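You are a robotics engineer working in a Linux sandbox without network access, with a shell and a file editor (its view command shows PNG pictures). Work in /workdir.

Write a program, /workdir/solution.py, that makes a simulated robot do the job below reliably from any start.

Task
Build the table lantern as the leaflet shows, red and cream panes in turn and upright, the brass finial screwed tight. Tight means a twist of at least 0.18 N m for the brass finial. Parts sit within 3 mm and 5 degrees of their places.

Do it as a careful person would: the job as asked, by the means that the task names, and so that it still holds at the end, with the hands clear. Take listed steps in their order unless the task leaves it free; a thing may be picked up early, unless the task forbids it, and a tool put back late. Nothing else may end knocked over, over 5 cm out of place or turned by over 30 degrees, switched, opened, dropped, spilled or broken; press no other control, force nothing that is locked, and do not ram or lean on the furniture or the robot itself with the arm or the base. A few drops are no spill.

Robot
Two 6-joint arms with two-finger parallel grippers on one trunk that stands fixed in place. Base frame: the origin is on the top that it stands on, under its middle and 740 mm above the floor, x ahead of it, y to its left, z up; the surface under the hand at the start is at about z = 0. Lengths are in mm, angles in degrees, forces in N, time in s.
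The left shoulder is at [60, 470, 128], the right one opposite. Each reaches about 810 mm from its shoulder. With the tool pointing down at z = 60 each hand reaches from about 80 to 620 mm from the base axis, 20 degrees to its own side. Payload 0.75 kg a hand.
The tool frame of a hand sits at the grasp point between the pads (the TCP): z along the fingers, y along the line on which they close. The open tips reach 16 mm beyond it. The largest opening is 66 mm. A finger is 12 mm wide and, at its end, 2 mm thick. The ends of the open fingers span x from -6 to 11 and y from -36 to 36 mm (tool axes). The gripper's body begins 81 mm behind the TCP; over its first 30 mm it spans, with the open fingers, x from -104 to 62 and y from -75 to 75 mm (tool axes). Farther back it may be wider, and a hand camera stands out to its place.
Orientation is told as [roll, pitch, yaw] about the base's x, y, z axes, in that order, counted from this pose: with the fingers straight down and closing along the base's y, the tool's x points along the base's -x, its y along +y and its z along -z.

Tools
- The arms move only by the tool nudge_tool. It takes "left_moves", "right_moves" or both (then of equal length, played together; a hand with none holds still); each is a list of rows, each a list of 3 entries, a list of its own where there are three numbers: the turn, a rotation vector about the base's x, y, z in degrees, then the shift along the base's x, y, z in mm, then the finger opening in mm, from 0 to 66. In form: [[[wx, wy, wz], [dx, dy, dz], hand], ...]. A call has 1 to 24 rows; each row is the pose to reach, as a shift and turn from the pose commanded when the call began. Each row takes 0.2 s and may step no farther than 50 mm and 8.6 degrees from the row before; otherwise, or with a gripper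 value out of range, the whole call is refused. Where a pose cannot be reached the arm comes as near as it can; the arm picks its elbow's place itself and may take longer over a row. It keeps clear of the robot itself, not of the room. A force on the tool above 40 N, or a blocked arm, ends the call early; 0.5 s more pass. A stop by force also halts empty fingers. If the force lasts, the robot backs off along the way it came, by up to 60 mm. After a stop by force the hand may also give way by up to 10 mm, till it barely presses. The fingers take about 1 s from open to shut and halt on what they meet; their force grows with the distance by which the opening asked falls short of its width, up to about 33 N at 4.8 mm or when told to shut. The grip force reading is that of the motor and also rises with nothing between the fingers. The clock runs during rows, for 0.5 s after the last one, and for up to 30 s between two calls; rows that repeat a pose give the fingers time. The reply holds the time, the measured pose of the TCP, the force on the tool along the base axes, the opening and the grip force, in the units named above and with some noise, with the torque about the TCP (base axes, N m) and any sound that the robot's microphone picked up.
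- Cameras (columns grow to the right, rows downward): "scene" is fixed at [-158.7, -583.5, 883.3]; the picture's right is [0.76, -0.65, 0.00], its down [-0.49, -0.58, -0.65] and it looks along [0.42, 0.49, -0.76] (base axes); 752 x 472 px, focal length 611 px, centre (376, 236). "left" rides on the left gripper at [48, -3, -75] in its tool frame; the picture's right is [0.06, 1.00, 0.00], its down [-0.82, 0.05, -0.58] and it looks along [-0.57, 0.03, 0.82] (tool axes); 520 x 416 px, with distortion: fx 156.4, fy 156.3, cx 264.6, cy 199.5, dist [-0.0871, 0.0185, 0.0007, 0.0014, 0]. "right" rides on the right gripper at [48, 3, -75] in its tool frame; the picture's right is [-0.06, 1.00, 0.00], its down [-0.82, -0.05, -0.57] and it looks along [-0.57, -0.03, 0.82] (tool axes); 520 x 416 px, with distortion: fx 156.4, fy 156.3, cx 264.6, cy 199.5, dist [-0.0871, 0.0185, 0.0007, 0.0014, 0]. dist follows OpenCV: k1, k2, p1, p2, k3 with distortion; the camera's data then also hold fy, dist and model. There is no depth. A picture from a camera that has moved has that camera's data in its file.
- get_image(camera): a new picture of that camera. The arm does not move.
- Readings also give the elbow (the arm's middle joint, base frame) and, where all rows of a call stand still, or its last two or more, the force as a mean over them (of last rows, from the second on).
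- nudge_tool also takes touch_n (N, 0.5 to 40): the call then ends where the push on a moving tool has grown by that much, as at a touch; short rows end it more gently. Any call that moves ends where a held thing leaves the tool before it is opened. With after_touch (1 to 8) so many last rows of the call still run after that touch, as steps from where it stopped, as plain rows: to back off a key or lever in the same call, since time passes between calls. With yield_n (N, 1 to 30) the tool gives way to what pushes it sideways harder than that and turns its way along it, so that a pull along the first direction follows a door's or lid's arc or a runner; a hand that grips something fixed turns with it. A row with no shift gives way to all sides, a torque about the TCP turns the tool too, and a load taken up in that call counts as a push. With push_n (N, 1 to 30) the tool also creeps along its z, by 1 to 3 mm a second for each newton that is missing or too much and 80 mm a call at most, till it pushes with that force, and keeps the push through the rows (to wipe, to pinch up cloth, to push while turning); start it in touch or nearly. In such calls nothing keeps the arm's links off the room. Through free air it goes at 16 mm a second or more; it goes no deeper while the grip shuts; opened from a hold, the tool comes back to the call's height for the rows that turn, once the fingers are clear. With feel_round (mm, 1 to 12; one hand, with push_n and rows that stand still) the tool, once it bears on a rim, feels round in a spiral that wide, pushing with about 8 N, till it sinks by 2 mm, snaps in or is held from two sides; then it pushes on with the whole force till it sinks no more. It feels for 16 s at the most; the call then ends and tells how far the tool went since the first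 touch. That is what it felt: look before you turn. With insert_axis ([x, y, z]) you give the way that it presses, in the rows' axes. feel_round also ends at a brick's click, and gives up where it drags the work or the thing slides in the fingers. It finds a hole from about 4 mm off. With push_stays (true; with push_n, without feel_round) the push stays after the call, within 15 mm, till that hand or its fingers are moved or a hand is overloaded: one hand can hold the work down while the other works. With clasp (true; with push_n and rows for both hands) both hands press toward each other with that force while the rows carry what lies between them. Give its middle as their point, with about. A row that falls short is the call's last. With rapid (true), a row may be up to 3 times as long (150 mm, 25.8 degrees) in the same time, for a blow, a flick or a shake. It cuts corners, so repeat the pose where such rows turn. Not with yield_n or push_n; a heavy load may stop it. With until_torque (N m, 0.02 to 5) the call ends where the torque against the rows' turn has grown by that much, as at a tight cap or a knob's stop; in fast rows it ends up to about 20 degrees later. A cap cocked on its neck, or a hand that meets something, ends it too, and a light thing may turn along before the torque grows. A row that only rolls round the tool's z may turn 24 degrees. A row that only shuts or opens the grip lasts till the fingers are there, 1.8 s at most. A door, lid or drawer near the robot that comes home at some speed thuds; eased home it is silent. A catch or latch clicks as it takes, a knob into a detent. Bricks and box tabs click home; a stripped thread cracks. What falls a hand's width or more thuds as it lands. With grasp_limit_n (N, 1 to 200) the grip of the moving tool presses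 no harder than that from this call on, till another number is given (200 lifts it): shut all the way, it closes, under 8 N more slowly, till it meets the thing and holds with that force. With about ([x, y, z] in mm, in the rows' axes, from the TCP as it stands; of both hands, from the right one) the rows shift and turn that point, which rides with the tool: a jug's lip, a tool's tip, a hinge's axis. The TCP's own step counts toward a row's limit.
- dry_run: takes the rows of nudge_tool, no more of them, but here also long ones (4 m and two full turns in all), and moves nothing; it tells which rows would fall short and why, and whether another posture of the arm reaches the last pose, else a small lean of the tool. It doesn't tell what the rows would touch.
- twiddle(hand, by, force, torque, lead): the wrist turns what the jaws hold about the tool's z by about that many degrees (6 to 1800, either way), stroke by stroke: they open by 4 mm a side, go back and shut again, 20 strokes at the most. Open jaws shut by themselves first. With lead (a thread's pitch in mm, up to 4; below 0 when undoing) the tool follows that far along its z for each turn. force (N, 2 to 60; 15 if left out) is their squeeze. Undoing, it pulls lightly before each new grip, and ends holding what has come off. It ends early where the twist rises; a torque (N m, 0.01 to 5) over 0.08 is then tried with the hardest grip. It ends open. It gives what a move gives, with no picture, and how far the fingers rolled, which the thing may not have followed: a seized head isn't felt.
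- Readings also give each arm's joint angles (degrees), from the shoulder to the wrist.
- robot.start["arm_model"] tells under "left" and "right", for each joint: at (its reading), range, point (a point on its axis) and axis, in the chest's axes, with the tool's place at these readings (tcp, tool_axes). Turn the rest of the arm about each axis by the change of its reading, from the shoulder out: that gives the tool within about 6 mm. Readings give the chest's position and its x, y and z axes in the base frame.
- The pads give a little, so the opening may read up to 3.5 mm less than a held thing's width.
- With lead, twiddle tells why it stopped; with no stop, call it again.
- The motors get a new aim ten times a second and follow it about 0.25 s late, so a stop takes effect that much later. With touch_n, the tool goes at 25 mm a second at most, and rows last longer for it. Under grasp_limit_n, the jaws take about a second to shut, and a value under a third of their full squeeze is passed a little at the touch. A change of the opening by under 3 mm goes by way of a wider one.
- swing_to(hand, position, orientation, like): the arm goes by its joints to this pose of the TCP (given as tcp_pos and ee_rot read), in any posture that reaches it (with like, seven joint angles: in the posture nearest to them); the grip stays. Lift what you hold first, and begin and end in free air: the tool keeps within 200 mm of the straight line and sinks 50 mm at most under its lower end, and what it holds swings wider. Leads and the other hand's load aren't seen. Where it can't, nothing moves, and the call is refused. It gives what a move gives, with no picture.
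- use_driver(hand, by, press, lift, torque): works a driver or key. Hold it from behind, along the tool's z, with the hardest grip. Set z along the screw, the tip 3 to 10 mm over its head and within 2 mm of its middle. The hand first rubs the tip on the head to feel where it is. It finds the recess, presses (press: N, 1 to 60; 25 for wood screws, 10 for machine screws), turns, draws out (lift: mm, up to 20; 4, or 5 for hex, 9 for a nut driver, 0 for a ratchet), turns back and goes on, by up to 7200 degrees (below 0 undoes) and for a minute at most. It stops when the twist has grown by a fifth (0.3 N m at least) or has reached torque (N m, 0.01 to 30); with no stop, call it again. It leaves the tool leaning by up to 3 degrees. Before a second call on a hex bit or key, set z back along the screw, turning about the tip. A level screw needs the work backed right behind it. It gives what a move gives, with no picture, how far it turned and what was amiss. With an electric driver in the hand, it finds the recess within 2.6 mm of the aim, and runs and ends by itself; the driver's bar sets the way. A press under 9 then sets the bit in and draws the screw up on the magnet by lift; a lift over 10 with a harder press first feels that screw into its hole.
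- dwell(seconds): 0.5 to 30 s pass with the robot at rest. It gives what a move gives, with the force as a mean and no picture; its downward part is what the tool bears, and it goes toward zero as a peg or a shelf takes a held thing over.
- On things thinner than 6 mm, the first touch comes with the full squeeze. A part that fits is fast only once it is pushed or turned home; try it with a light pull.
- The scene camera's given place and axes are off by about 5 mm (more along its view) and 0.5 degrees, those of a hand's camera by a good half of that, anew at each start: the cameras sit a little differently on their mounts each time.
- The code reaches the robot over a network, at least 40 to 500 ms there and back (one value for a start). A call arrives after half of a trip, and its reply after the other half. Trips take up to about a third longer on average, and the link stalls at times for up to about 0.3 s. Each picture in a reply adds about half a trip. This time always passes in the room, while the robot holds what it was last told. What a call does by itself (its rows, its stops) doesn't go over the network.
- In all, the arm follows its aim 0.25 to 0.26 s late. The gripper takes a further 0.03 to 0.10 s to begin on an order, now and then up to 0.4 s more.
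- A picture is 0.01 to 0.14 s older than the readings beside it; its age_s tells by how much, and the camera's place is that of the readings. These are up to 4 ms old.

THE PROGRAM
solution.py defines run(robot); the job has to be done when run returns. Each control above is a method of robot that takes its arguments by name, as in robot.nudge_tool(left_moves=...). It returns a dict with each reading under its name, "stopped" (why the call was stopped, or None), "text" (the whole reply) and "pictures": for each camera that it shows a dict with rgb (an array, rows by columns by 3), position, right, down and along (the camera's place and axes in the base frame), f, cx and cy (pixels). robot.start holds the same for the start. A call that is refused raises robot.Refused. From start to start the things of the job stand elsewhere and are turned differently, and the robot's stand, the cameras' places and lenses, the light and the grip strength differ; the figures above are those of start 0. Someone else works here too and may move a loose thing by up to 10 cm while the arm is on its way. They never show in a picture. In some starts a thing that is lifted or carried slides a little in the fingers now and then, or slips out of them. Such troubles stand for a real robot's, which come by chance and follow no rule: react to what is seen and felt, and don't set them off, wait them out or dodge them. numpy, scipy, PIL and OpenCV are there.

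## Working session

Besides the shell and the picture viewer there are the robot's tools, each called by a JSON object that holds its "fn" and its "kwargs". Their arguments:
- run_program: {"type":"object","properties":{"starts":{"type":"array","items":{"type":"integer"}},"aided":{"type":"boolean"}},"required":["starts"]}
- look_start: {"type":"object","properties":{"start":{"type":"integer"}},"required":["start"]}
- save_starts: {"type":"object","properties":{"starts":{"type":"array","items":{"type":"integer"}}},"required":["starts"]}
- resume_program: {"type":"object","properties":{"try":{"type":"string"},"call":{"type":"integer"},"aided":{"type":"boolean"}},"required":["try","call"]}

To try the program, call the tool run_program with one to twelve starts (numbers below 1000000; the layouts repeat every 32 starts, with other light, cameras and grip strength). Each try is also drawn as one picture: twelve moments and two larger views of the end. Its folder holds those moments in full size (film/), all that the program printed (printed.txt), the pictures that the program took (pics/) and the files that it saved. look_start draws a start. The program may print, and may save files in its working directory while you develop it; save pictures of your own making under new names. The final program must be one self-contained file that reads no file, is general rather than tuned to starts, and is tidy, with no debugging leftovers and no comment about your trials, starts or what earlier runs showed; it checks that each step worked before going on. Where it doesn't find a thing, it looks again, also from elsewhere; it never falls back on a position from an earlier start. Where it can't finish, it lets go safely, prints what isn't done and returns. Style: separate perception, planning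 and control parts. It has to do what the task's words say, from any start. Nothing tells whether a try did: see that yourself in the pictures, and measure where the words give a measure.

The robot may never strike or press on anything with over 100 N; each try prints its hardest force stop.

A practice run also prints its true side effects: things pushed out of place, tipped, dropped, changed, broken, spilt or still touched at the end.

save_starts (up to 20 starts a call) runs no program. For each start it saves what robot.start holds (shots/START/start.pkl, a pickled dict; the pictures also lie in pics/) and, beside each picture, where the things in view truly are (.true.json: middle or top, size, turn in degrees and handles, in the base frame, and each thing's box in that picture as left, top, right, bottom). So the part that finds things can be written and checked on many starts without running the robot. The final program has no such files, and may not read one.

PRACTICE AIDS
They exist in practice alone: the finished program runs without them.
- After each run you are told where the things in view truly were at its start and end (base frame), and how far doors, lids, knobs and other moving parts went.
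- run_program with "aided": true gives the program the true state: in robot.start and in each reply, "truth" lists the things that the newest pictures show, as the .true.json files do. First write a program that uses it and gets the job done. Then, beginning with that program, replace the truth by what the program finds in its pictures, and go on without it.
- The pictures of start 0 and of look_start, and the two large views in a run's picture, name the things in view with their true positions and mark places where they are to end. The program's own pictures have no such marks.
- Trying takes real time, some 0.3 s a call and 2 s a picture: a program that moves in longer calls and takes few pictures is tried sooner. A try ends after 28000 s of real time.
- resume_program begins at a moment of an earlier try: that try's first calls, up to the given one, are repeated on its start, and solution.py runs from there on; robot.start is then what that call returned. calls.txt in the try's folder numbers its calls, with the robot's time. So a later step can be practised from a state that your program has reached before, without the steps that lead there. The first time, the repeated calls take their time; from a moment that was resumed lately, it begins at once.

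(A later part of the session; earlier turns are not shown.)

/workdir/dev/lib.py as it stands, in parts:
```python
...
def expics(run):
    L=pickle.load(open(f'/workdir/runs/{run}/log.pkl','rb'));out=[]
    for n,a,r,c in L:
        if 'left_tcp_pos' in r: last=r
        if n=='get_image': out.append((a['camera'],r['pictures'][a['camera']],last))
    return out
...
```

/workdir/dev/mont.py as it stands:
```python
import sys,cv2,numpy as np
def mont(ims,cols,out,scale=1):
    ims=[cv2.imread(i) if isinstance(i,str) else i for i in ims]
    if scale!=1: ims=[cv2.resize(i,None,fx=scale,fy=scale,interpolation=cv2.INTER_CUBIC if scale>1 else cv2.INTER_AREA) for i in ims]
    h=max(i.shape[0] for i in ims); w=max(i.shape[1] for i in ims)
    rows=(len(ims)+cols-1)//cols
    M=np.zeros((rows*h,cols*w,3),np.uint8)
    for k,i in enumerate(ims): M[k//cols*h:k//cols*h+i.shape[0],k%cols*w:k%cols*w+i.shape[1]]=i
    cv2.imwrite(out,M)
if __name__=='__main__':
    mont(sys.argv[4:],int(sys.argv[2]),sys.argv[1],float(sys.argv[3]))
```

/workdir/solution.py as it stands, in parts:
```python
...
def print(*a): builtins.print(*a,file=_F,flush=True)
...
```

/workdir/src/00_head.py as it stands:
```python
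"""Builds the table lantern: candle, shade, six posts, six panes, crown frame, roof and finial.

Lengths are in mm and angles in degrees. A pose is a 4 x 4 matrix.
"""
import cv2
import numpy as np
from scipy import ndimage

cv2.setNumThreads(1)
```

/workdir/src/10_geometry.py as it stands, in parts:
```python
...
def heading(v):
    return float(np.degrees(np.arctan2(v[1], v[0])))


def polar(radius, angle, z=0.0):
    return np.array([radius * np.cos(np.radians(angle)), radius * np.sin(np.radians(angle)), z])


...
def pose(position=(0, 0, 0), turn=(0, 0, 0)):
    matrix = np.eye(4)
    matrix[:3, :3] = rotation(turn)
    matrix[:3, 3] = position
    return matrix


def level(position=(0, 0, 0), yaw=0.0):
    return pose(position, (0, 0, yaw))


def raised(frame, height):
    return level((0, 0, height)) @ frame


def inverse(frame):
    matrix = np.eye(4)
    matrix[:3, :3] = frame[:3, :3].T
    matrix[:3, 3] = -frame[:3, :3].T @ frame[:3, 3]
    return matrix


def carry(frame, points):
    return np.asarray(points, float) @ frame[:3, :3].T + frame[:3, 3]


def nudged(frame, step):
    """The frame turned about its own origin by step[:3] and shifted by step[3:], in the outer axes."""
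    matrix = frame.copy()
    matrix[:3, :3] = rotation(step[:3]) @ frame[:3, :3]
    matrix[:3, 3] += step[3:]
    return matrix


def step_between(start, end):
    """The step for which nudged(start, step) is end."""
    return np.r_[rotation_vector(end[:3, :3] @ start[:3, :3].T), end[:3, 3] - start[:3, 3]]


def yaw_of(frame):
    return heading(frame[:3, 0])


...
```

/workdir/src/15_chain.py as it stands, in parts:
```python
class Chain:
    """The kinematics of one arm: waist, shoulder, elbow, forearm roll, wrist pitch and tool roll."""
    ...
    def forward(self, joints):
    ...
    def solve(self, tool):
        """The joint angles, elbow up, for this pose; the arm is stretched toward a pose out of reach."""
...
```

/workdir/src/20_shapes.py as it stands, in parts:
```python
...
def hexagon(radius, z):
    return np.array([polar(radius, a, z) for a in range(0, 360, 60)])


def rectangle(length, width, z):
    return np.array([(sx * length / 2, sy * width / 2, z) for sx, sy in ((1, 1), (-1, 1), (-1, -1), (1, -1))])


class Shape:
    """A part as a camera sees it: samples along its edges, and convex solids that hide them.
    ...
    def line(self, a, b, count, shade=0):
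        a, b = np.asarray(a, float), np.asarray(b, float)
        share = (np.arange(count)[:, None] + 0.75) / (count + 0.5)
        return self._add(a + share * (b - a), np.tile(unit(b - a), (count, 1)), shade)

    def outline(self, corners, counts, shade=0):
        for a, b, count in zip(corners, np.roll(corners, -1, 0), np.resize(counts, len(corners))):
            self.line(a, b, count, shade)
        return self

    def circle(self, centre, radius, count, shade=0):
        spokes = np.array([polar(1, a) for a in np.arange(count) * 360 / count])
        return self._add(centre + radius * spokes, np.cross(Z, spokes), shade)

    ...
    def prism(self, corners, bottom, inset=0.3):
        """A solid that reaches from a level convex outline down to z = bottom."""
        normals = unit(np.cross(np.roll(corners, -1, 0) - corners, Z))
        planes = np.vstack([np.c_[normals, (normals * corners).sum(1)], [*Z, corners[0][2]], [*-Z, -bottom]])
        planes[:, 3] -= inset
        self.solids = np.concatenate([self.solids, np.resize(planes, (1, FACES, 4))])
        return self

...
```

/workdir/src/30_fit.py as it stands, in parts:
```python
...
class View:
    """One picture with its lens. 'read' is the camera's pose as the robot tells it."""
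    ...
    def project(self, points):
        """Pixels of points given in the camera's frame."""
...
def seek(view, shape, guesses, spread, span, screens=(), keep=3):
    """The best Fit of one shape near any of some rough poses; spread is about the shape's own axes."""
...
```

View /workdir/v/a.png

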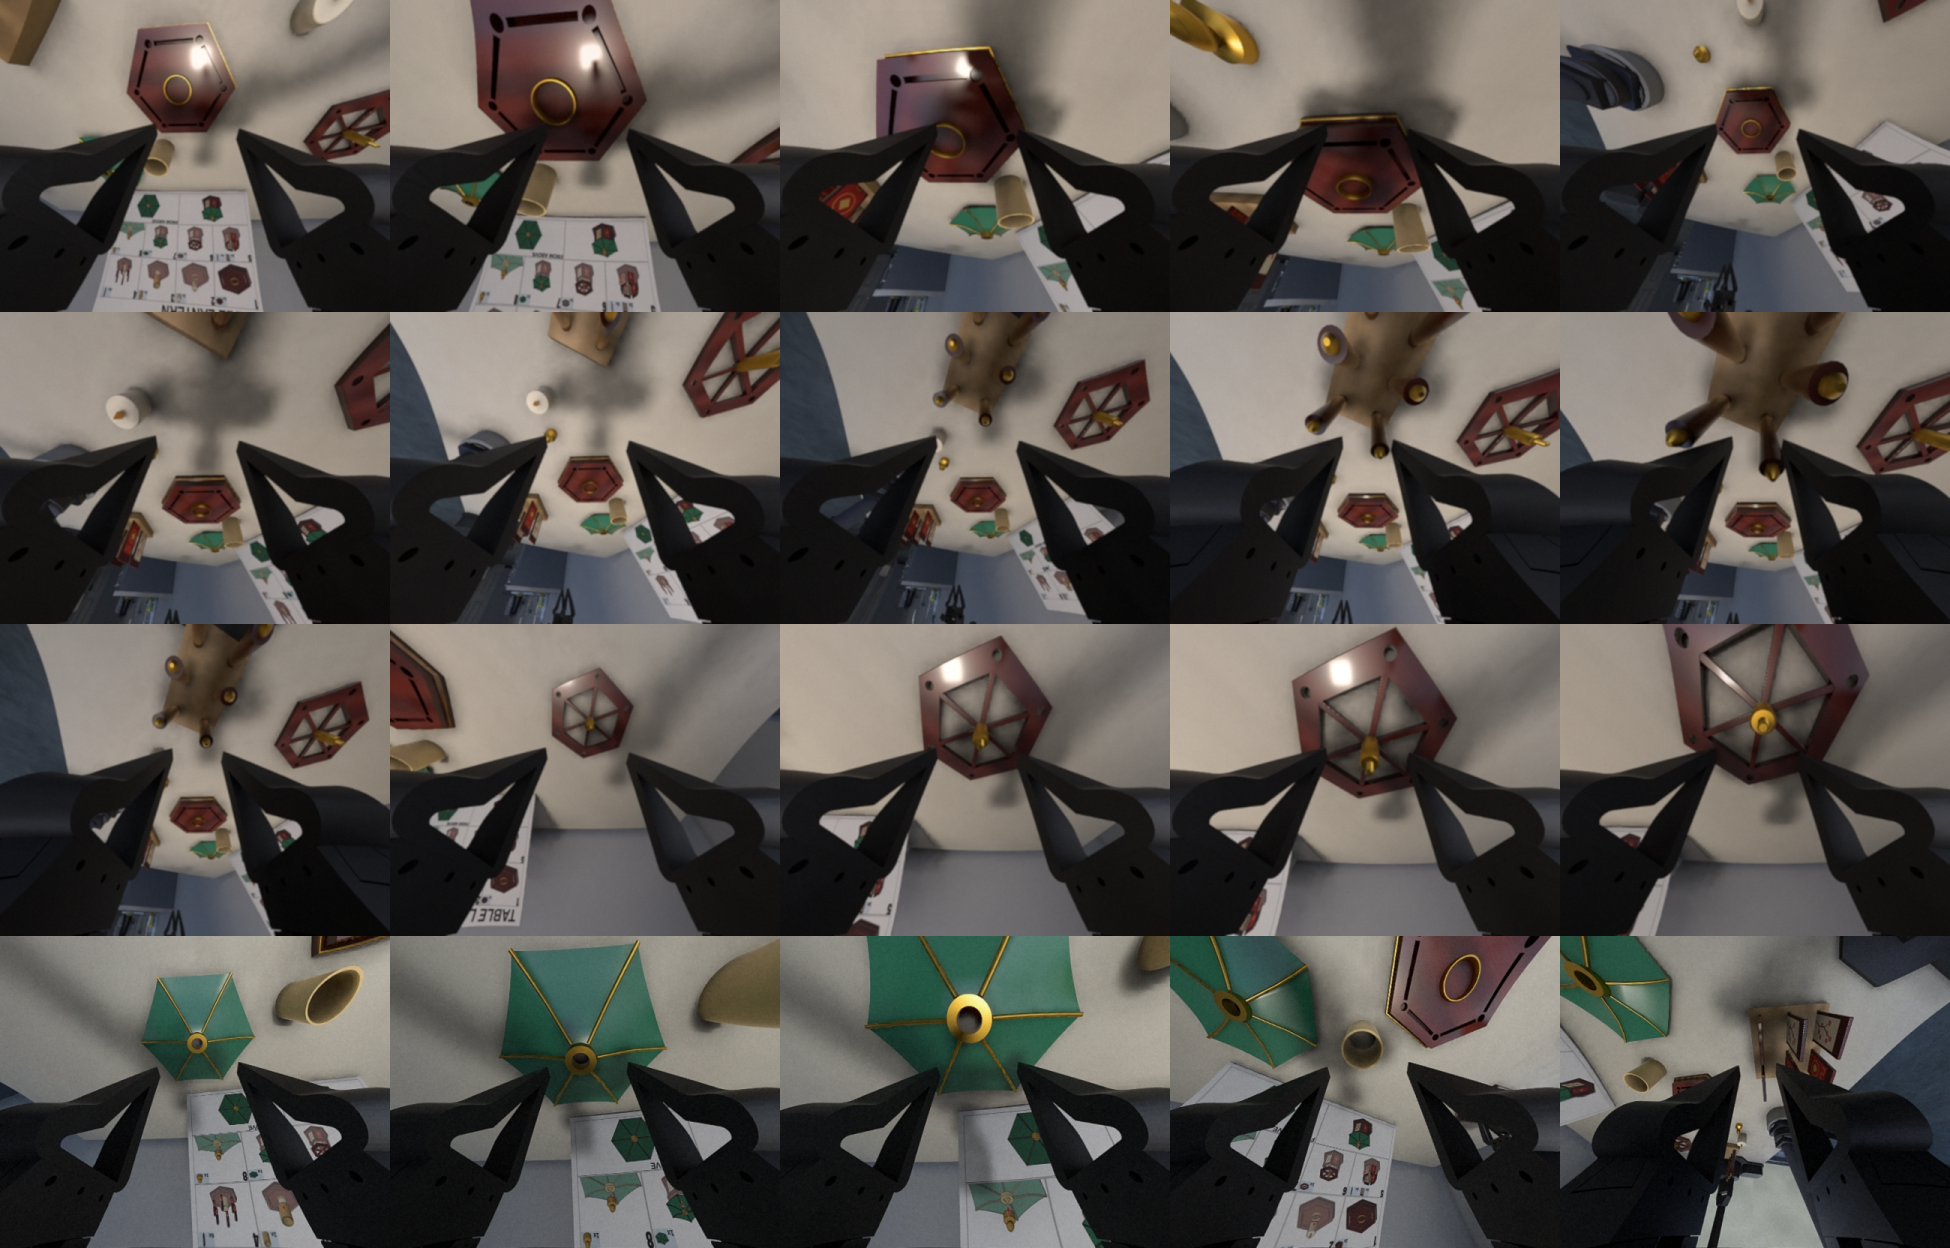

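```bash
cd /workdir; df -h . | tail -1; du -sh runs; head -5 runs/004_start0/calls.txt | cut -c1-200
cat > src/25_parts.py <<'E'


DECK = 24.0
POST_CIRCLE = 71.0
SLOT_CIRCLE = 61.4


def hole_frame(index):
    return level(polar(POST_CIRCLE, 60 * index, DECK))


def slot_frame(index):
    return level(polar(SLOT_CIRCLE, 60 * index + 30, DECK), 60 * index + 120)


def base_shape():
    shape = Shape().outline(hexagon(90, DECK), 16).prism(hexagon(90, DECK), 0)
    for index in range(6):
        shape.circle(hole_frame(index)[:3, 3], 4.9, 10, 1)
        shape.outline(carry(slot_frame(index), rectangle(54.6, 5.5, 0)), [10, 1], 1)
    return shape.circle((DECK + 8) * Z, 22, 24).circle((DECK + 8) * Z, 19, 24)


BASE = base_shape()

# Edges of one finger in the tool frame, with y counted outward from its pad: front, tip, back, window.
FINGER_EDGES = np.array([[(9.27, 3.38, 12.21), (19.82, 26.44, -40.84)], [(9.17, -0.1, 15.0), (1.48, -0.1, 15.21)],
                         [(-2.84, 0.45, 10.21), (-26.44, 6.97, -54.81)], [(8.18, 4.53, -30.59), (11.16, 6.39, -46.7)],
                         [(18.54, 7.44, -56.24), (5.98, 7.27, -56.32)]])


def finger_edges(width, side):
    return (FINGER_EDGES + width / 2 * Y) * (1, side, 1)


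def fingers_shape(width):
    shape = Shape()
    for a, b in np.vstack([finger_edges(width, 1), finger_edges(width, -1)]):
        shape.line(a, b, 14)
    return shape
E
cat > src/35_calibration.py <<'E'


# ======================================================================================
# Perception: where a hand and its camera truly are
# ======================================================================================

class Calibration:
    """Corrects one arm's readings. Its errors are six joint offsets and a small step at the tool."""

    SPREAD = np.array([0.8, 0.8, 0.8, 2, 2, 3.5, 0.25, 0.25, 0.25, 0.8, 0.6, 1.2])
    MOUNT_SPREAD = np.array([0.3, 0.3, 0.3, 3, 3, 3])
    SIGHTING_NOISE = np.diag([0.12, 0.12, 0.12, 0.25, 0.25, 0.25]) ** 2

    def __init__(self, chain, view, rigging, width):
        self.chain, self.errors, self.sightings = chain, np.zeros(12), {}
        fingers = fingers_shape(width)
        starts = np.c_[np.zeros((9, 3)), np.vstack([np.zeros(3), 3 * np.eye(3), -3 * np.eye(3), 7 * Z, -7 * Z])]
        fits = [Fit(view, lambda x: [(fingers, inverse(nudged(rigging, x)))], self.MOUNT_SPREAD, start,
                    reaches=(14, 10, 6, 3, 2)) for start in starts]
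        self.mount = nudged(rigging, max(fits, key=lambda fit: fit.quality).x)

    def tool(self, joints, errors=None):
        errors = self.errors if errors is None else errors
        return self.chain.forward(joints + errors[:6]) @ pose(errors[9:], errors[6:9])

    def joints(self, tool):
        return self.chain.solve(tool @ inverse(pose(self.errors[9:], self.errors[6:9]))) - self.errors[:6]

    def mask_fingers(self, view, width):
        covered = np.zeros(view.clear.shape, np.uint8)
        for side in (1, -1):
            front, tip, back = view.project(carry(inverse(self.mount), finger_edges(width, side)[:3]))
            knuckle = front[0] + 0.2 * (front[1] - front[0])
            border = view.centre[0] + side * 400
            corners = [front[0], *tip, *back, (back[1][0], 600), (border, 600), (border, knuckle[1]), knuckle]
            cv2.fillPoly(covered, [np.rint(corners).astype(np.int32)], 1)
        view.clear &= cv2.dilate(covered, np.ones((7, 7))) == 0

    def learn(self, key, joints, seen, covariance):
        """Takes in a sighting, in the camera's frame, of a thing that stands level on the table.

        Sightings with the same key show one thing that has not moved between them.
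        """
        weight = np.linalg.inv(np.linalg.cholesky(covariance + self.SIGHTING_NOISE))
        self.sightings.setdefault(key, []).append((joints, self.mount @ seen, weight))
        for _ in range(2):
            information, pull = np.diag(self.SPREAD ** -2), -self.errors * self.SPREAD ** -2
            for group in self.sightings.values():
                slopes, gaps = self._equations(group)
                information, pull = information + slopes.T @ slopes, pull - slopes.T @ gaps
            self.errors = self.errors + np.linalg.solve(information, pull)

    def _equations(self, group):
        """Linear equations for the errors, with the thing's own unknown place taken out."""
        frames = [self.tool(joints) @ seen for joints, seen, _ in group]
        place = level(frames[-1][:3, 3] * (1, 1, 0), yaw_of(frames[-1]))
        rows = []
        for frame, (joints, seen, weight) in zip(frames, group):
            slopes = [step_between(np.eye(4), inverse(frame) @ self.tool(joints, self.errors + 0.1 * e) @ seen) / 0.1
                      for e in np.eye(12)]
            gap = step_between(np.eye(4), inverse(place) @ frame)
            rows.append(weight @ np.column_stack([*slopes, gap, np.eye(6)[:, 2:5]]))
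        rows, trust = np.array(rows), np.ones(len(rows))
        for _ in range(2):
            own, free = np.split((rows * trust[:, None, None]).reshape(-1, 16), [13], axis=1)
            own = own - free @ np.linalg.lstsq(free, own, rcond=None)[0]
            slopes, gaps = own[:, :12], own[:, 12]
            rest = gaps - slopes @ np.linalg.solve(slopes.T @ slopes + np.diag(self.SPREAD ** -2), slopes.T @ gaps)
            trust = (1 + (rest.reshape(-1, 6) ** 2).sum(1) / 15) ** -0.5
        return slopes, gaps
E
cat > src/60_arm.py <<'E'


# ======================================================================================
# Control: one arm
# ======================================================================================

class Trouble(Exception):
    """A step has not gone as planned."""


class Arm:
    """Moves a hand to true poses. The joints are soft: each command allows for their sag and their friction."""

    FRICTION = np.array([0.27, 1.12, 0.70, 0.27, 0.42, 0.35])
    CREEP_TIME = np.array([4.0, 30.0, 5.0, 2.2, 2.2, 40.0])
    ROW_TIME = 0.2

    def __init__(self, robot, hand):
        self.robot, self.hand = robot, hand
        self.chain = Chain(robot.start, hand)
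        self._read(robot.start)
        self.opening = float(np.clip(self.width, 0, 66))
        self.sag = np.array([0.0, 0.4, 0.1, 0.0, 0.2, 0.0])
        self.aim = self.chain.forward(self.joints - self.sag)
        view = View(robot.start["pictures"][hand])
        self.rigging, self.rigging_steps = inverse(self.reading) @ view.read, []
        self.calibration = Calibration(self.chain, view, self.rigging, self.width)
        self.first_view = self._place(view)

    @property
    def tool(self):
        return self.calibration.tool(self.joints)

    def _read(self, reply):
        roll, pitch, yaw = reply[self.hand + "_ee_rot"]
        turned = pose(turn=pitch * Y) @ pose(turn=roll * X) @ FINGERS_DOWN
        self.reading = level(reply[self.hand + "_tcp_pos"], yaw) @ turned
        self.joints = self.chain.solve(self.reading)
        self.width, self.reply = reply[self.hand + "_width"], reply

    def _place(self, view):
        self.calibration.mask_fingers(view, self.width)
        view.pose = self.tool @ self.calibration.mount
        return view

    def look(self):
        view = View(self.robot.get_image(camera=self.hand)["pictures"][self.hand])
        self.rigging_steps.append(step_between(self.rigging, inverse(self.reading) @ view.read))
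        self.joints = self.chain.solve(view.read @ inverse(nudged(self.rigging, np.median(self.rigging_steps, 0))))
        return self._place(view)

    def _send(self, commands, **options):
        """Plays joint commands as rows."""
        poses = [self.aim]
        for command in commands:
            start, step = poses[-1], step_between(poses[-1], self.chain.forward(command))
            count = int(max(norm(step[:3]) / 8.4, norm(step[3:]) / 48)) + 1
            poses += [nudged(start, step * (k + 1) / count) for k in range(count)]
        for chunk in np.array_split(poses[1:], (len(poses) + 22) // 24):
            steps = [step_between(self.aim, target) for target in chunk]
            rows = [[step[:3].tolist(), step[3:].tolist(), self.opening] for step in steps]
            self._read(self.robot.nudge_tool(**{self.hand + "_moves": rows}, **options))
            self.aim = chunk[-1]
            if self.reply["stopped"] or "out of reach" in self.reply["text"]:
                self.aim = self.chain.forward(self.joints - self.sag)
                raise Trouble(f"the {self.hand} arm stopped short: {self.reply['stopped'] or 'out of reach'}")

    def _route(self, targets, pace):
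        """Joint angles row by row, with the tool going straight from pose to pose and slowing at the last."""
        route, here = [self.joints], self.tool
        for target in targets:
            start, end = route[-1], self.calibration.joints(target)
            rows = max(norm(target[:3, 3] - here[:3, 3]) / pace, np.abs(end - start).max() / (pace / 4), 1e-6)
            shares = np.arange(1, int(rows) + 2) / (int(rows) + 1)
            if target is targets[-1] and rows > 0.3:
                shares = np.r_[shares[:-1], 1 - shares[0] * np.array([0.45, 0.15, 0])]
            for share in shares:
                between = self.calibration.tool(start + share * (end - start))
                between[:3, 3] = here[:3, 3] + share * (target[:3, 3] - here[:3, 3])
                route.append(self.calibration.joints(between))
            here = target
        return route

    def move(self, *targets, pace=30.0, free=True):
        """Goes through the poses, at pace mm a row. What a free move falls short by is taken for sag."""
        route = self._route(targets, pace)
        lead, commands = np.zeros(6), []
        for before, joints in zip(route, route[1:]):
            lead = np.clip(lead + (joints - before) / 0.15, -1, 1)
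            commands.append(joints - self.sag + lead * self.FRICTION)
        self._send([*commands, commands[-1], commands[-1], route[-1] - self.sag])
        if free:
            gain = 0.8 if np.abs(route[-1] - route[0]).max() > 10 else 0.5
            self.sag += gain * np.clip(self.joints - route[-1], -1.5, 1.5)

    def settle(self, target, point=(0, 0, 0), tolerance=0.4):
        """Brings a point of the tool onto its place. Small errors are crept away, below the friction's limit."""
        for _ in range(6):
            error = step_between(self.tool @ level(point), target @ level(point))
            if norm(error[3:] * (1, 1, 0.4)) < tolerance and norm(error[:3]) < 2 * tolerance:
                return
            if norm(error[3:]) > 4 or norm(error[:3]) > 0.8 or abs(error[2]) > 0.5:
                self.move(target)
                continue
            rows = 10 if norm(error[3:]) > 1.2 else 5
            share = 1 - np.exp(-rows * self.ROW_TIME / self.CREEP_TIME)
            weight = np.array([0.8, 0.8, 0.8, 1, 1, 0.4])
            slopes = weight[:, None] * self.chain.slopes(self.joints, point) * share * self.FRICTION
            drive = lsq_linear(np.vstack([slopes, 0.12 * np.eye(6)]), np.r_[weight * error, np.zeros(6)],
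                               (-0.7, 0.7)).x * self.FRICTION
            expected = self.joints + share * drive
            self._send([self.joints - self.sag + drive] * rows + [expected - self.sag])
            self.sag += np.clip(self.joints - expected, -0.1, 0.1)

    def grip(self, opening, force=200):
        self.opening = float(opening)
        self._send([self.chain.solve(self.aim)], grasp_limit_n=force)
E
sed -i 's/^from scipy import ndimage/from scipy import ndimage\nfrom scipy.optimize import lsq_linear/' src/00_head.py
cat > dev/harness.py <<'E'
import pickle as _pk, time as _t, builtins as _b, traceback as _tb, os as _os
np.set_printoptions(precision=2,suppress=True,linewidth=200)
class Logger:
    n=0;out=None
    def __init__(s,robot):
        s.r=robot;s.start=robot.start;s.Refused=robot.Refused;s.f=open('log.pkl','wb');Logger.out=open('out.txt','w');s.put('start',{},robot.start);s.t=0;Logger.me=s
    def put(s,name,k,r):
        r=dict(r);r['pictures']={c:{a:b for a,b in p.items() if a!='rgb'} for c,p in (r.get('pictures') or {}).items()}
        _pk.dump((name,k,r),s.f);s.f.flush()
    def __getattr__(s,name):
        def f(**k):
            r=getattr(s.r,name)(**k);Logger.n+=1;s.put(name,k,r);s.t=r.get('time_s',s.t)
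            if r.get('stopped'): dbg('STOPPED',r['stopped'])
            for l in r['text'].split('\n'):
                if any(w in l.lower() for w in('sound','heard','microphone','short','reach')) : dbg('TEXT',l[:250])
            return r
        return f
def dbg(*a):
    a=[round(float(x),2) if isinstance(x,(float,np.floating)) else x for x in a]
    _b.print(f'#{Logger.n} t{getattr(getattr(Logger,"me",None),"t",0):.0f}',*a,file=Logger.out,flush=True)
class Replay:
    class Refused(Exception): pass
    class End(BaseException): pass
    def __init__(s,run,stop=1e9):
        s.d=f'/workdir/runs/{run}';s.L=[];s.stop=stop;s.t=0;Logger.me=s;Logger.n=0
        with open(s.d+'/log.pkl','rb') as f:
            while True:
                try: s.L.append(_pk.load(f))
                except EOFError: break
        s.start=s.get(0)
    def get(s,i):
        r=dict(s.L[i][2]);r['pictures']={c:{**p,'rgb':cv2.imread(f'{s.d}/pics/{i:03d}_{c}.png')[...,::-1]} for c,p in r['pictures'].items()};return r
    def __getattr__(s,name):
        def f(**k):
            Logger.n+=1
            if Logger.n>=len(s.L) or Logger.n>s.stop or s.L[Logger.n][0]!=name: raise Replay.End(Logger.n,name)
            r=s.get(Logger.n);s.t=r.get('time_s',s.t);return r
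        return f
E
cat > dev/build.py <<'E'
"""build.py [extra files]: solution.py = src + extras"""
import sys,glob
t='\n\n\n'.join(open(f).read().strip('\n') for f in sorted(glob.glob('/workdir/src/*.py'))+sys.argv[1:])+'\n'
compile(t,'solution.py','exec');open('/workdir/solution.py','w').write(t);print(len(t.splitlines()),'lines')
E
cat > dev/ex8.py <<'E'
def down(p,yaw,tilt=0): return level(p,yaw)@pose(turn=-tilt*Y)@FINGERS_DOWN
def see(arm,shape,W,key=None,spread=(1,1,2,3,3,2),span=10,yaws=(0,)):
    v=arm.look();f=seek(v,shape,[inverse(v.pose)@W@level(yaw=y) for y in yaws],spread,span);T=f.bodies[0][1]
    if key is not None and f.quality>.55:
        f=Fit(v,lambda x:[(shape,T@pose(x[3:],x[:3]))],[10]*3+[20]*3);T=f.bodies[0][1];arm.calibration.learn(key,arm.joints,T,f.covariance)
    N=arm.tool@arm.calibration.mount@T;dbg('see',f.quality,N[:3,3],step_between(W,N));return N
def go(arm,T,**k):
    arm.move(T,**k);dbg('go',T[:3,3],step_between(T,arm.tool),arm.sag,arm.reply[arm.hand+'_ft_force'])
def fine(arm,T,point=(0,0,0),tol=.4):
    n=Logger.n;arm.settle(T,point,tol);dbg('settle',Logger.n-n,step_between(T@level(point),arm.tool@level(point)))
def calibrate(a,W,key=0):
    h=heading(W[:3,3]-a.chain.shoulder);c=W[:3,3]*(1,1,0)
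    for i,(dy,z,t) in enumerate([(0,150,10),(-70,140,0),(70,140,0),(0,110,15)]):
        go(a,down(c+polar(15,h+dy,z)-polar(15,h),h+dy,t));W=see(a,BASE,W,key,(5,5,5,15,15,15),30)
    dbg(a.calibration.errors);return level(W[:3,3]*(1,1,0),yaw_of(W))
def run(robot):
    robot=Logger(robot);L=Arm(robot,'left')
    c=[t for t in robot.start['truth'] if t['name']=='green roof'][0]['centre']
    lay=[l for l in _pk.load(open('/workdir/dev/lay.pkl','rb')).values() if any(t['centre']==c for t in l['things'])][0]
    W=calibrate(L,level((*lay['base'],0),30));h=heading(W[:3,3]-L.chain.shoulder)
    G=lambda z:down(W[:3,3]*(1,1,0)+z*Z,h)@level((-5,0,0))
    go(L,G(70));W=see(L,BASE,W);go(L,G(55),pace=10);fine(L,G(55));go(L,G(41.5),pace=5);fine(L,G(41.5));L.look()
    L.grip(0);dbg(L.width,L.reply['left_grasp_force']);L.look()
    try:
        go(L,G(55),pace=4,free=False);dbg(L.width);see(L,BASE,W)
        go(L,G(75),pace=4,free=False);dbg(L.width);N=see(L,BASE,raised(W,L.tool[2,3]-41.5))
        if L.width>30 and L.tool[2,3]>55:
            W=level((0,80,0))@W
            go(L,G(75));go(L,G(41),pace=4,free=False)
    except Trouble as e: dbg(e)
    L.grip(66);go(L,G(150));see(L,BASE,W)
E
python dev/build.py dev/harness.py dev/ex8.py
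```

```text
/dev/vda        252G  1.9G   80G   3% /
389M	runs
1 1.5 s nudge_tool
2 1.8 s get_image
3 3.4 s nudge_tool
4 3.7 s get_image
5 6.3 s nudge_tool
719 lines
```

{"fn": "run_program", "kwargs": {"starts": [1,6], "aided": true}}

```text
start 1: the program ran to its end; ended at 66 s after 34 calls; force stops 0; side effects: none; picture: runs/008_start1/film.png
truly, at the start (base frame, mm): battery candle middle [454.0, 95.0, 28.0], turned -85.0 degrees; amber shade middle [330.0, -23.0, 33.0], turned 74.0 degrees; lantern post middle [172.0, 368.0, 63.0], turned 62.0 degrees; red pane middle [225.0, -142.0, 58.0], turned -101.0 degrees; lantern post middle [151.0, 328.0, 63.0], turned 62.0 degrees; cream pane middle [211.0, -210.0, 58.0], turned -101.0 degrees; lantern post middle [130.0, 289.0, 63.0], turned 62.0 degrees; red pane middle [276.0, -152.0, 58.0], turned -101.0 degrees; lantern post middle [217.0, 345.0, 63.0], turned 62.0 degrees; cream pane middle [262.0, -220.0, 58.0], turned -101.0 degrees; lantern post middle [195.0, 305.0, 63.0], turned 62.0 degrees; red pane middle [327.0, -162.0, 58.0], turned -101.0 degrees; lantern post middle [174.0, 265.0, 63.0], turned 62.0 degrees; cream pane middle [313.0, -231.0, 58.0], turned -101.0 degrees; crown frame middle [451.0, 479.0, 29.0], turned 55.0 degrees; green roof middle [489.0, -88.0, 21.0], turned -89.0 degrees
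truly, at the end (base frame, mm): battery candle middle [454.0, 95.0, 28.0], turned -85.0 degrees; amber shade middle [330.0, -23.0, 33.0], turned 74.0 degrees; lantern post middle [172.0, 368.0, 63.0], turned 62.0 degrees; red pane middle [225.0, -142.0, 58.0], turned -101.0 degrees; lantern post middle [151.0, 328.0, 63.0], turned 62.0 degrees; cream pane middle [211.0, -210.0, 58.0], turned -101.0 degrees; lantern post middle [130.0, 289.0, 63.0], turned 62.0 degrees; red pane middle [276.0, -152.0, 58.0], turned -101.0 degrees; lantern post middle [217.0, 345.0, 63.0], turned 62.0 degrees; cream pane middle [262.0, -220.0, 58.0], turned -101.0 degrees; lantern post middle [195.0, 305.0, 63.0], turned 62.0 degrees; red pane middle [327.0, -162.0, 58.0], turned -101.0 degrees; lantern post middle [174.0, 265.0, 63.0], turned 62.0 degrees; cream pane middle [313.0, -231.0, 58.0], turned -101.0 degrees; crown frame middle [451.0, 479.0, 29.0], turned 55.0 degrees; green roof middle [489.0, -88.0, 21.0], turned -89.0 degrees

start 6: the program ran to its end; ended at 52 s after 27 calls; force stops 0; side effects: none; picture: runs/008_start6/film.png
truly, at the start (base frame, mm): battery candle middle [319.0, -154.0, 28.0], turned 154.0 degrees; amber shade middle [41.0, -245.0, 33.0], turned 98.0 degrees; lantern post middle [129.0, 331.0, 63.0], turned 69.0 degrees; red pane middle [144.0, -147.0, 58.0], turned -95.0 degrees; lantern post middle [113.0, 289.0, 63.0], turned 69.0 degrees; cream pane middle [138.0, -217.0, 58.0], turned -95.0 degrees; lantern post middle [97.0, 247.0, 63.0], turned 69.0 degrees; red pane middle [196.0, -152.0, 58.0], turned -95.0 degrees; lantern post middle [176.0, 314.0, 63.0], turned 69.0 degrees; cream pane middle [190.0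, -222.0, 58.0], turned -95.0 degrees; lantern post middle [160.0, 271.0, 63.0], turned 69.0 degrees; red pane middle [247.0, -156.0, 58.0], turned -95.0 degrees; lantern post middle [144.0, 229.0, 63.0], turned 69.0 degrees; cream pane middle [241.0, -226.0, 58.0], turned -95.0 degrees; crown frame middle [442.0, 288.0, 29.0], turned -15.0 degrees; green roof middle [475.0, -190.0, 21.0], turned -90.0 degrees
truly, at the end (base frame, mm): battery candle middle [319.0, -154.0, 28.0], turned 154.0 degrees; amber shade middle [41.0, -245.0, 33.0], turned 98.0 degrees; lantern post middle [129.0, 331.0, 63.0], turned 69.0 degrees; red pane middle [144.0, -147.0, 58.0], turned -95.0 degrees; lantern post middle [113.0, 289.0, 63.0], turned 69.0 degrees; cream pane middle [138.0, -217.0, 58.0], turned -95.0 degrees; lantern post middle [97.0, 247.0, 63.0], turned 69.0 degrees; red pane middle [196.0, -152.0, 58.0], turned -95.0 degrees; lantern post middle [176.0, 314.0, 63.0], turned 69.0 degrees; cream pane middle [190.0, -222.0, 58.0], turned -95.0 degrees; lantern post middle [160.0, 271.0, 63.0], turned 69.0 degrees; red pane middle [247.0, -156.0, 58.0], turned -95.0 degrees; lantern post middle [144.0, 229.0, 63.0], turned 69.0 degrees; cream pane middle [241.0, -226.0, 58.0], turned -95.0 degrees; crown frame middle [442.0, 288.0, 29.0], turned -15.0 degrees; green roof middle [475.0, -190.0, 21.0], turned -90.0 degrees
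```

```bash
cd /workdir; cat runs/008_start1/out.txt runs/008_start6/out.txt; python dev/mont.py v/a.png 4 0.75 $(ls runs/008_start1/pics/*left.png | tail -n 5|head -4) $(ls runs/008_start6/pics/*left.png | tail -n 5|head -4)
```

```text
#1 t3 go [303.21 124.46 150.  ] [ 0.54  0.62 -0.28 -1.71  2.24 -5.7 ] [-0.09  0.58  0.68  0.22  0.08 -0.37] [-1.4, 1.9, -2.7]
#2 t3 see 0.74 [312.33 123.07   0.01] [-0.01  0.07 -1.11  9.12 -1.38  0.01]
#3 t7 go [286.   124.41 140.  ] [ 0.11  0.2   0.   -0.16 -2.31  1.02] [ 0.03  0.93  0.03  0.31  0.54 -0.28] [2.5, -5.1, 1.0]
#4 t7 see 0.76 [312.67 122.98   0.06] [ 0.1  -0.11  1.15  0.35 -0.1   0.04]
#5 t13 go [309.05 140.64 140.  ] [-0.1  -0.57  0.54  1.26  2.32  0.09] [-0.09  0.54  0.56 -0.01  0.06  0.12] [-1.4, 1.2, -1.8]
#6 t13 see 0.73 [312.76 123.5    0.05] [-0.27  0.05  0.15  0.09  0.53 -0.01]
#7 t16 go [303.21 124.46 110.  ] [-0.29  0.17 -0.49 -2.85 -0.96  0.48] [ 0.09  0.34  0.77  0.36 -0.06 -0.25] [-1.6, 0.9, -0.7]
#8 t16 see 0.79 [312.21 124.97   0.42] [ 0.19  0.07  0.32 -0.55  1.47  0.37]
#8 t16 [ 0.01 -0.34  0.27 -1.9  -1.3   0.88 -0.08 -0.12 -0.    0.37 -0.05 -0.77]
#9 t19 go [315.16 120.94  70.  ] [ 0.08 -0.24  0.38  3.23  1.05 -0.48] [-0.16  0.48  0.63  0.15 -0.12 -0.11] [2.8, -3.3, 0.5]
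#10 t19 see 0.8 [311.89 125.04   1.04] [ 0.02  0.01 -0.02 -0.32  0.07  1.04]
#11 t21 go [314.84 121.    55.  ] [ 0.42  0.3  -0.09 -3.9   0.32 -2.43] [ 0.03  0.52  0.83  0.15 -0.1   0.04] [-3.4, 3.0, -1.7]
#15 t30 settle 4 [-0.18  0.33 -0.18  0.1  -0.08  0.37]
#16 t32 go [314.84 121.    41.5 ] [ 0.3   0.13  0.26 -0.76  1.59  1.12] [-0.15  0.39  0.64  0.21  0.24 -0.09] [-1.9, 1.8, 1.6]
#22 t49 settle 6 [-0.17 -0.22 -0.16  0.31 -0.63  1.27]
#24 t51 43.5 28.3
#26 t53 go [314.84 121.    55.  ] [ 1.    0.72 -0.09 -2.19  1.83 -8.56] [-0.24  0.15  0.37  0.22  0.06 -0.14] [1.4, -2.6, -7.3]
#26 t53 43.5
#27 t53 see 0.78 [309.06 127.85   5.65] [ 0.74  0.63 -0.06 -2.83  2.81  4.62]
#28 t57 go [314.84 121.    75.  ] [  1.68   1.15  -0.09  -2.27   2.33 -13.83] [-0.24  0.15  0.37  0.22  0.06 -0.14] [3.3, -4.5, -8.3]
#28 t57 43.5
#29 t57 see 0.77 [308.92 128.96  20.39] [ 1.35  1.1  -0.   -2.97  3.92 -0.32]
#30 t59 go [314.84 201.    75.  ] [  1.3    1.38  -0.13  -2.61   2.97 -11.85] [-0.3   1.35  0.72  0.32  0.   -0.36] [3.1, -3.7, -10.0]
#31 t62 go [314.84 201.    41.  ] [ 0.34  0.08  0.29 -1.52  1.09  1.14] [-0.3   1.35  0.72  0.32  0.   -0.36] [-0.9, 1.5, -9.3]
#33 t66 go [314.84 201.   150.  ] [-1.01 -0.85  0.09  1.16 -1.53 10.2 ] [-0.31  0.61  0.07  0.38  0.34 -0.3 ] [1.8, -2.2, 1.3]
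#34 t66 see 0.78 [309.57 206.48  -0.51] [ 0.14  0.08 -0.03 -2.32  1.44 -1.55]
#1 t4 go [323.02  31.39 150.  ] [ 0.69  0.99 -0.32 -2.52  1.21 -7.4 ] [-0.03  0.78  0.54  0.45  0.27 -0.34] [-2.6, 4.5, -3.6]
#2 t4 see 0.8 [302.62  17.74  -0.04] [ -0.08  -0.01   4.69 -20.4  -13.65  -0.04]
#3 t8 go [305.86  32.6  140.  ] [ 0.19  0.48  0.14 -0.09 -1.21  2.27] [-0.07  1.21 -0.54  0.71  1.23 -0.28] [0.8, -1.8, 0.7]
#4 t8 see 0.83 [299.22  18.71   0.12] [-0.02 -0.23 -4.01 -3.4   0.97  0.16]
#5 t14 go [330.03  47.1  140.  ] [ 0.03 -1.12  0.56  2.62  2.39 -3.42] [-0.09  0.78  0.66 -0.06  0.03  0.21] [2.4, -2.1, -0.1]
#6 t14 see 0.85 [299.06  18.61   0.07] [ 0.16  0.17  0.42 -0.16 -0.1  -0.05]
#7 t18 go [323.02  31.39 110.  ] [-0.12  0.42 -0.58 -2.84 -0.71 -0.31] [ 0.    0.72  0.79  0.43  0.06 -0.31] [-1.2, 1.1, -1.8]
#8 t18 see 0.81 [298.52  19.17   0.1 ] [-0.06  0.12 -0.94 -0.54  0.56  0.03]
#8 t18 [-0.01 -0.24  0.32 -0.11  2.07 -4.87 -0.02 -0.05  0.02 -0.03  0.14 -0.53]
#9 t21 go [300.85  14.75  70.  ] [-0.42 -0.3   0.3   0.81 -0.8   2.91] [-0.01  0.48  0.75  0.37 -0.08 -0.07] [2.0, -5.2, 2.0]
#10 t21 see 0.81 [298.78  19.5    1.07] [-0.1  -0.03 -0.02  0.27  0.33  1.07]
#11 t23 go [301.12  15.08  55.  ] [ 0.19  0.24 -0.1  -0.29  1.96 -1.87] [-0.07  0.44  1.01  0.44 -0.16 -0.2 ] [-3.1, 6.3, -2.3]
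#12 t26 settle 1 [-0.21  0.11 -0.11  0.02  0.06  0.18]
#13 t28 go [301.12  15.08  41.5 ] [-0.12 -0.2   0.    0.62  0.77  1.48] [-0.12  0.29  1.05  0.42 -0.14 -0.19] [-3.2, 7.2, -1.0]
#15 t34 settle 2 [-0.04 -0.15 -0.1   0.24  0.07  0.6 ]
#17 t36 43.8 23.3
#19 t39 go [301.12  15.08  55.  ] [ 0.58  0.36  0.2  -0.26  0.75 -6.1 ] [-0.1   0.41  0.85  0.25  0.05 -0.22] [-2.6, 3.8, -7.6]
#19 t39 43.8
#20 t39 see 0.79 [297.9   21.01   7.88] [ 0.74  0.28  0.23 -0.89  1.51  6.81]
#21 t42 go [301.12  15.08  75.  ] [  1.42   0.91   0.11  -0.85   0.93 -13.78] [-0.1   0.41  0.85  0.25  0.05 -0.22] [2.6, -5.0, -8.9]
#21 t42 43.8
#22 t42 see 0.79 [297.31  21.52  20.5 ] [ 1.49  0.78  0.18 -1.47  2.02 -0.3 ]
#23 t45 go [301.12  95.08  75.  ] [  1.47   1.05  -0.11   0.13   2.2  -13.26] [-0.27  1.61  0.78  0.32  0.15 -0.5 ] [1.8, -2.5, -10.1]
#24 t48 go [301.12  95.08  41.  ] [ 0.1   0.03  0.18 -2.04 -0.05  1.54] [-0.27  1.61  0.78  0.32  0.15 -0.5 ] [-2.4, 3.9, -9.7]
#26 t52 go [301.12  95.08 150.  ] [-1.13 -0.65  0.11  1.29 -2.   11.18] [-0.29  1.02 -0.06  0.37  0.54 -0.44] [3.4, -4.0, 1.4]
#27 t52 see 0.84 [296.53  98.95  -0.88] [ 0.12  0.03  0.51 -2.25 -0.56 -1.95]
```

View /workdir/v/a.png

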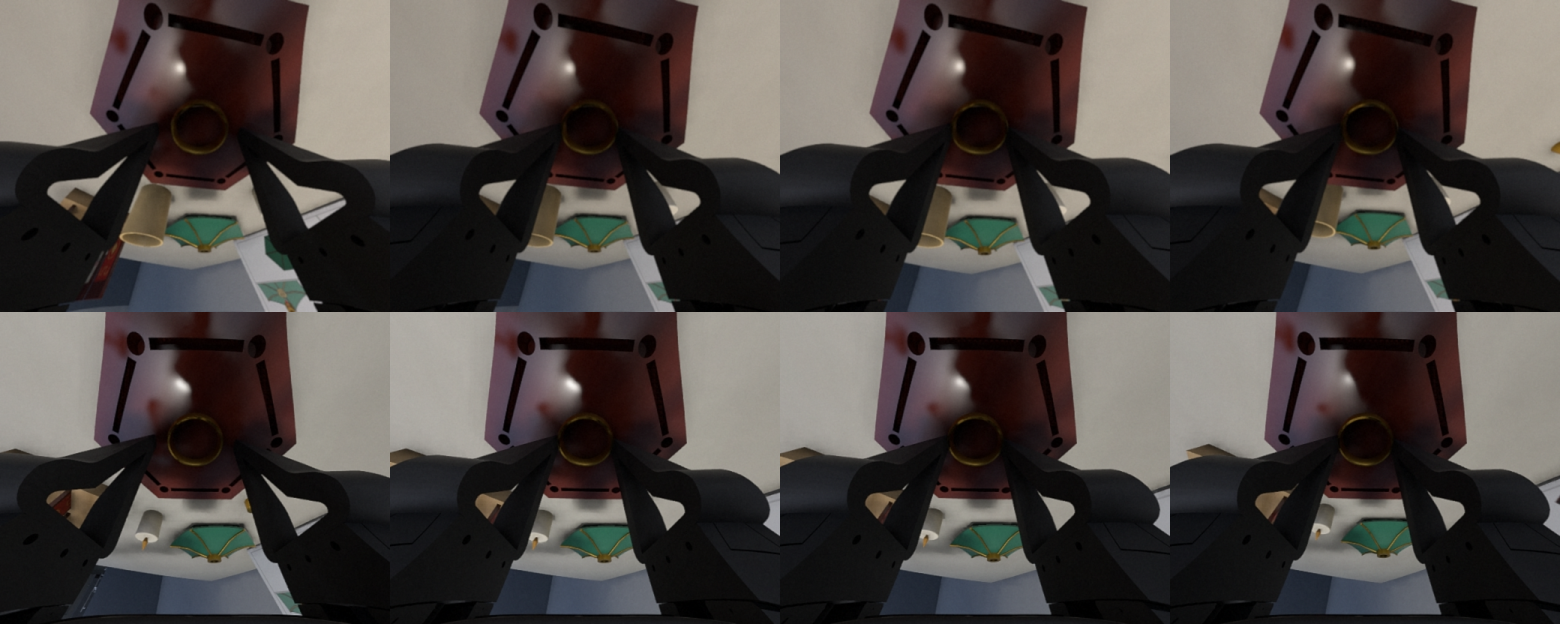

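```bash
cd /workdir; cat > dev/t2.py <<'E'
from lib import *
from scipy.optimize import least_squares
R=pickle.load(open('dev/cal1.pkl','rb'));M0=pickle.load(open('dev/fing.pkl','rb'))[2]
for run in ['006_start0','006_start38','006_start4','006_start8']:
    st=pickle.load(open(f'runs/{run}/log.pkl','rb'))[0][2];P=expics(run)
    for h in('left','right'):
        Q=[p for p in P if p[0]==h][:23];c=Chain(st,h);C=Calibration(c,View(st['pictures'][h]),M0[h],66);S=[]
        for i,(cam,p,r) in enumerate(Q):
            if (run,h,i) not in R: continue
            v=View(p);C.mask_fingers(v,r[h+'_width']);T=R[run,h,i][0]@level((0,0,-24))
            f=Fit(v,lambda x:[(BASE,T@pose(x[3:],x[:3]))],[10]*3+[20]*3);T=f.bodies[0][1];q=c.solve(v.read@inverse(M0[h]))
            if q[2]<25: continue
            C.learn(0,q,T,f.covariance)
        G=C.sightings.get(0,[])
        if len(G)<10: continue
        W=C.tool(G[0][0])@G[0][1]
        def res(x):
            o=[]
            for q,s,w in G:
                T=inverse(C.mount)@s@level((0,0,24));T[:3,3]*=1+x[15]/100
                o.append(w@step_between(np.eye(4),inverse(level((x[12],x[13],24+x[16]),x[14]))@C.tool(q,x[:12])@C.mount@T))
            return np.r_[np.ravel(o),x[:12]/C.SPREAD,x[16]/3]
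        r=least_squares(res,np.r_[C.errors,W[:2,3],yaw_of(W),0,0]);sd=np.sqrt(np.diag(np.linalg.inv(r.jac.T@r.jac)))
        F=np.array([step_between(level(W[:3,3]*(1,1,0),yaw_of(W)),C.tool(q)@s) for q,s,w in G])
        print(run,h,len(G),'scale,dz',r.x[15:],sd[15:],'chi',round(np.sqrt(np.mean(r.fun**2)),2),r.x[:12],F.std(0))
E
python dev/t2.py
```

```text
006_start0 left 22 scale,dz [-1.3   1.77] [0.23 1.47] chi 0.42 [-0.    0.   -0.31  0.46 -1.79 -5.75 -0.07 -0.29  0.03 -0.27  0.12 -0.37] [0.12 0.13 0.04 0.19 0.25 0.27]
006_start0 right 22 scale,dz [-1.26  1.31] [0.24 1.54] chi 0.5 [-0.   -0.34 -0.15 -0.36 -1.19 -1.2  -0.   -0.16  0.01 -0.48  0.58  0.27] [0.12 0.14 0.06 0.21 0.27 0.35]
006_start38 left 22 scale,dz [-1.39  1.4 ] [0.25 1.53] chi 0.38 [-0.   -0.    0.09 -0.06  2.34 -4.86 -0.09 -0.04  0.02 -0.35  0.02 -0.01] [0.09 0.15 0.05 0.2  0.25 0.31]
006_start38 right 22 scale,dz [-1.16  0.69] [0.25 1.62] chi 0.37 [-0.   -0.06 -0.14  0.97 -1.54 -0.04  0.01 -0.12  0.   -0.3   0.53  1.05] [0.12 0.13 0.04 0.19 0.22 0.32]
006_start4 left 23 scale,dz [-1.22  1.54] [0.2  1.16] chi 0.42 [-0.   -0.08 -0.28  2.86 -1.15  0.53 -0.1   0.07 -0.   -0.02 -0.04 -0.47] [0.22 0.09 0.06 0.22 0.26 0.36]
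006_start4 right 14 scale,dz [-11.99   0.22] [0.57 2.25] chi 4.5 [-0.    3.62 -2.67  3.08  1.54 -1.48 -0.23 -0.29  0.   -3.9  -1.28  0.7 ] [2.16 1.37 0.78 2.99 7.63 6.17]
006_start8 left 23 scale,dz [-1.05  1.37] [0.2  1.07] chi 0.48 [-0.    0.02 -0.64  0.48 -1.76 -1.27 -0.1  -0.17  0.01 -0.1  -0.05 -0.18] [0.34 0.15 0.05 0.24 0.27 0.25]
006_start8 right 19 scale,dz [-1.07  1.33] [0.42 2.16] chi 0.49 [ 0.    0.04 -0.2   1.02 -3.45 -1.9   0.12 -0.18  0.01 -0.91  0.94 -0.07] [0.7  0.37 0.18 0.27 2.94 2.04]
```

```bash
cd /workdir; python - <<'E'
p='src/25_parts.py';s=open(p).read()
s=s.replace('71.0','70.0').replace('61.4','60.6').replace('hexagon(90,','hexagon(88.9,').replace('4.9, 10','4.8, 10').replace('54.6, 5.5','54, 5.4').replace('22, 24)','21.7, 24)').replace('19, 24)','18.7, 24)')
open(p,'w').write(s)
p='src/60_arm.py';s=open(p).read()
s=s.replace('''        self.sag = np.array([0.0, 0.4, 0.1, 0.0, 0.2, 0.0])
        self.aim = self.chain.forward(self.joints - self.sag)
''','''        self.sag = np.array([0.0, 0.55, 0.3, 0.0, 0.2, 0.0])
        self.aim = self.chain.forward(self.joints - 0.6 * self.sag)
''')
open(p,'w').write(s)
s=open('dev/ex8.py').read().split('def run')[0]
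s+='''def layout(robot):
    c=[t for t in robot.start['truth'] if t['name']=='green roof'][0]['centre']
    return [l for l in _pk.load(open('/workdir/dev/lay.pkl','rb')).values() if any(t['centre']==c for t in l['things'])][0]
def things(lay,n): return [level((*t['centre'][:2],t['foot_top_z'][0]),t['yaw']) for t in lay['things'] if n in t['name']]
SHOTS=[]
def shot(a,name,W):
    v=a.look();SHOTS.append((name,Logger.n,a.hand,v.pose,v.clear,W,a.tool));_pk.dump(SHOTS,open('shots.pkl','wb'));return v
'''
open('dev/exlib.py','w').write(s)
E
cat > dev/ex9.py <<'E'
def tour(a,name,W,top,views):
    c=W[:3,3]*(1,1,0);h=heading(c-a.chain.shoulder)
    go(a,down(a.tool[:3,3]*(1,1,0)+200*Z,heading(a.tool[:3,3]-a.chain.shoulder)));go(a,down(c+190*Z,h))
    for dy,back,z,t in views:
        go(a,down(c+polar(-back,h+dy,z),h+dy,t));shot(a,name,W)
def run(robot):
    robot=Logger(robot);L=Arm(robot,'left');R=Arm(robot,'right');lay=layout(robot)
    W=calibrate(L,level((*lay['base'],0),30))
    P=min(things(lay,'post'),key=lambda p:norm(p[:2,3]-L.chain.shoulder[:2]+[-200,0]))
    Pf=max(things(lay,'post'),key=lambda p:norm(p[:2,3]-L.chain.shoulder[:2]))
    tour(L,'post',Pf,120,[(0,0,190,0),(0,0,145,0),(60,0,145,0),(120,10,145,0),(0,0,145,0),(-90,0,145,0),(-90,10,145,20)])
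    tour(L,'crown',things(lay,'crown')[0],58,[(0,-10,140,0),(0,0,85,0),(70,0,80,0),(0,-5,50,0),(0,0,80,0),(-90,0,80,0),(-90,40,70,30),(-90,90,50,25)])
    for n,top in(('candle',56),('finial',37),('shade',66)):
        for T in things(lay,n):
            if norm(T[:2,3]-L.chain.shoulder[:2])<560: tour(L,n,T,top,[(0,0,140,0),(0,0,top+25,0),(70,0,top+25,0),(0,-5,top+25,0),(0,45,top+20,20),(0,45,40,20)]+([(0,0,25,20)] if n!='shade' else []))
    if lay['base'][1]>60: return
    go(L,down((*L.tool[:2,3],230),-60));go(L,down((330,400,230),0))
    calibrate(R,W)
    tour(R,'roof',things(lay,'roof')[0],42,[(0,-10,140,0),(0,0,85,0),(70,0,70,0),(0,0,62,0),(0,20,60,35),(0,110,50,25)])
    tour(R,'pane',things(lay,'cream pane')[2],110,[(0,0,190,0),(0,0,140,0),(60,0,140,0),(90,20,140,15),(90,45,135,25),(90,45,85,25),(90,45,135,25)])
E
python dev/build.py dev/harness.py dev/exlib.py dev/ex9.py
```

```text
732 lines
```

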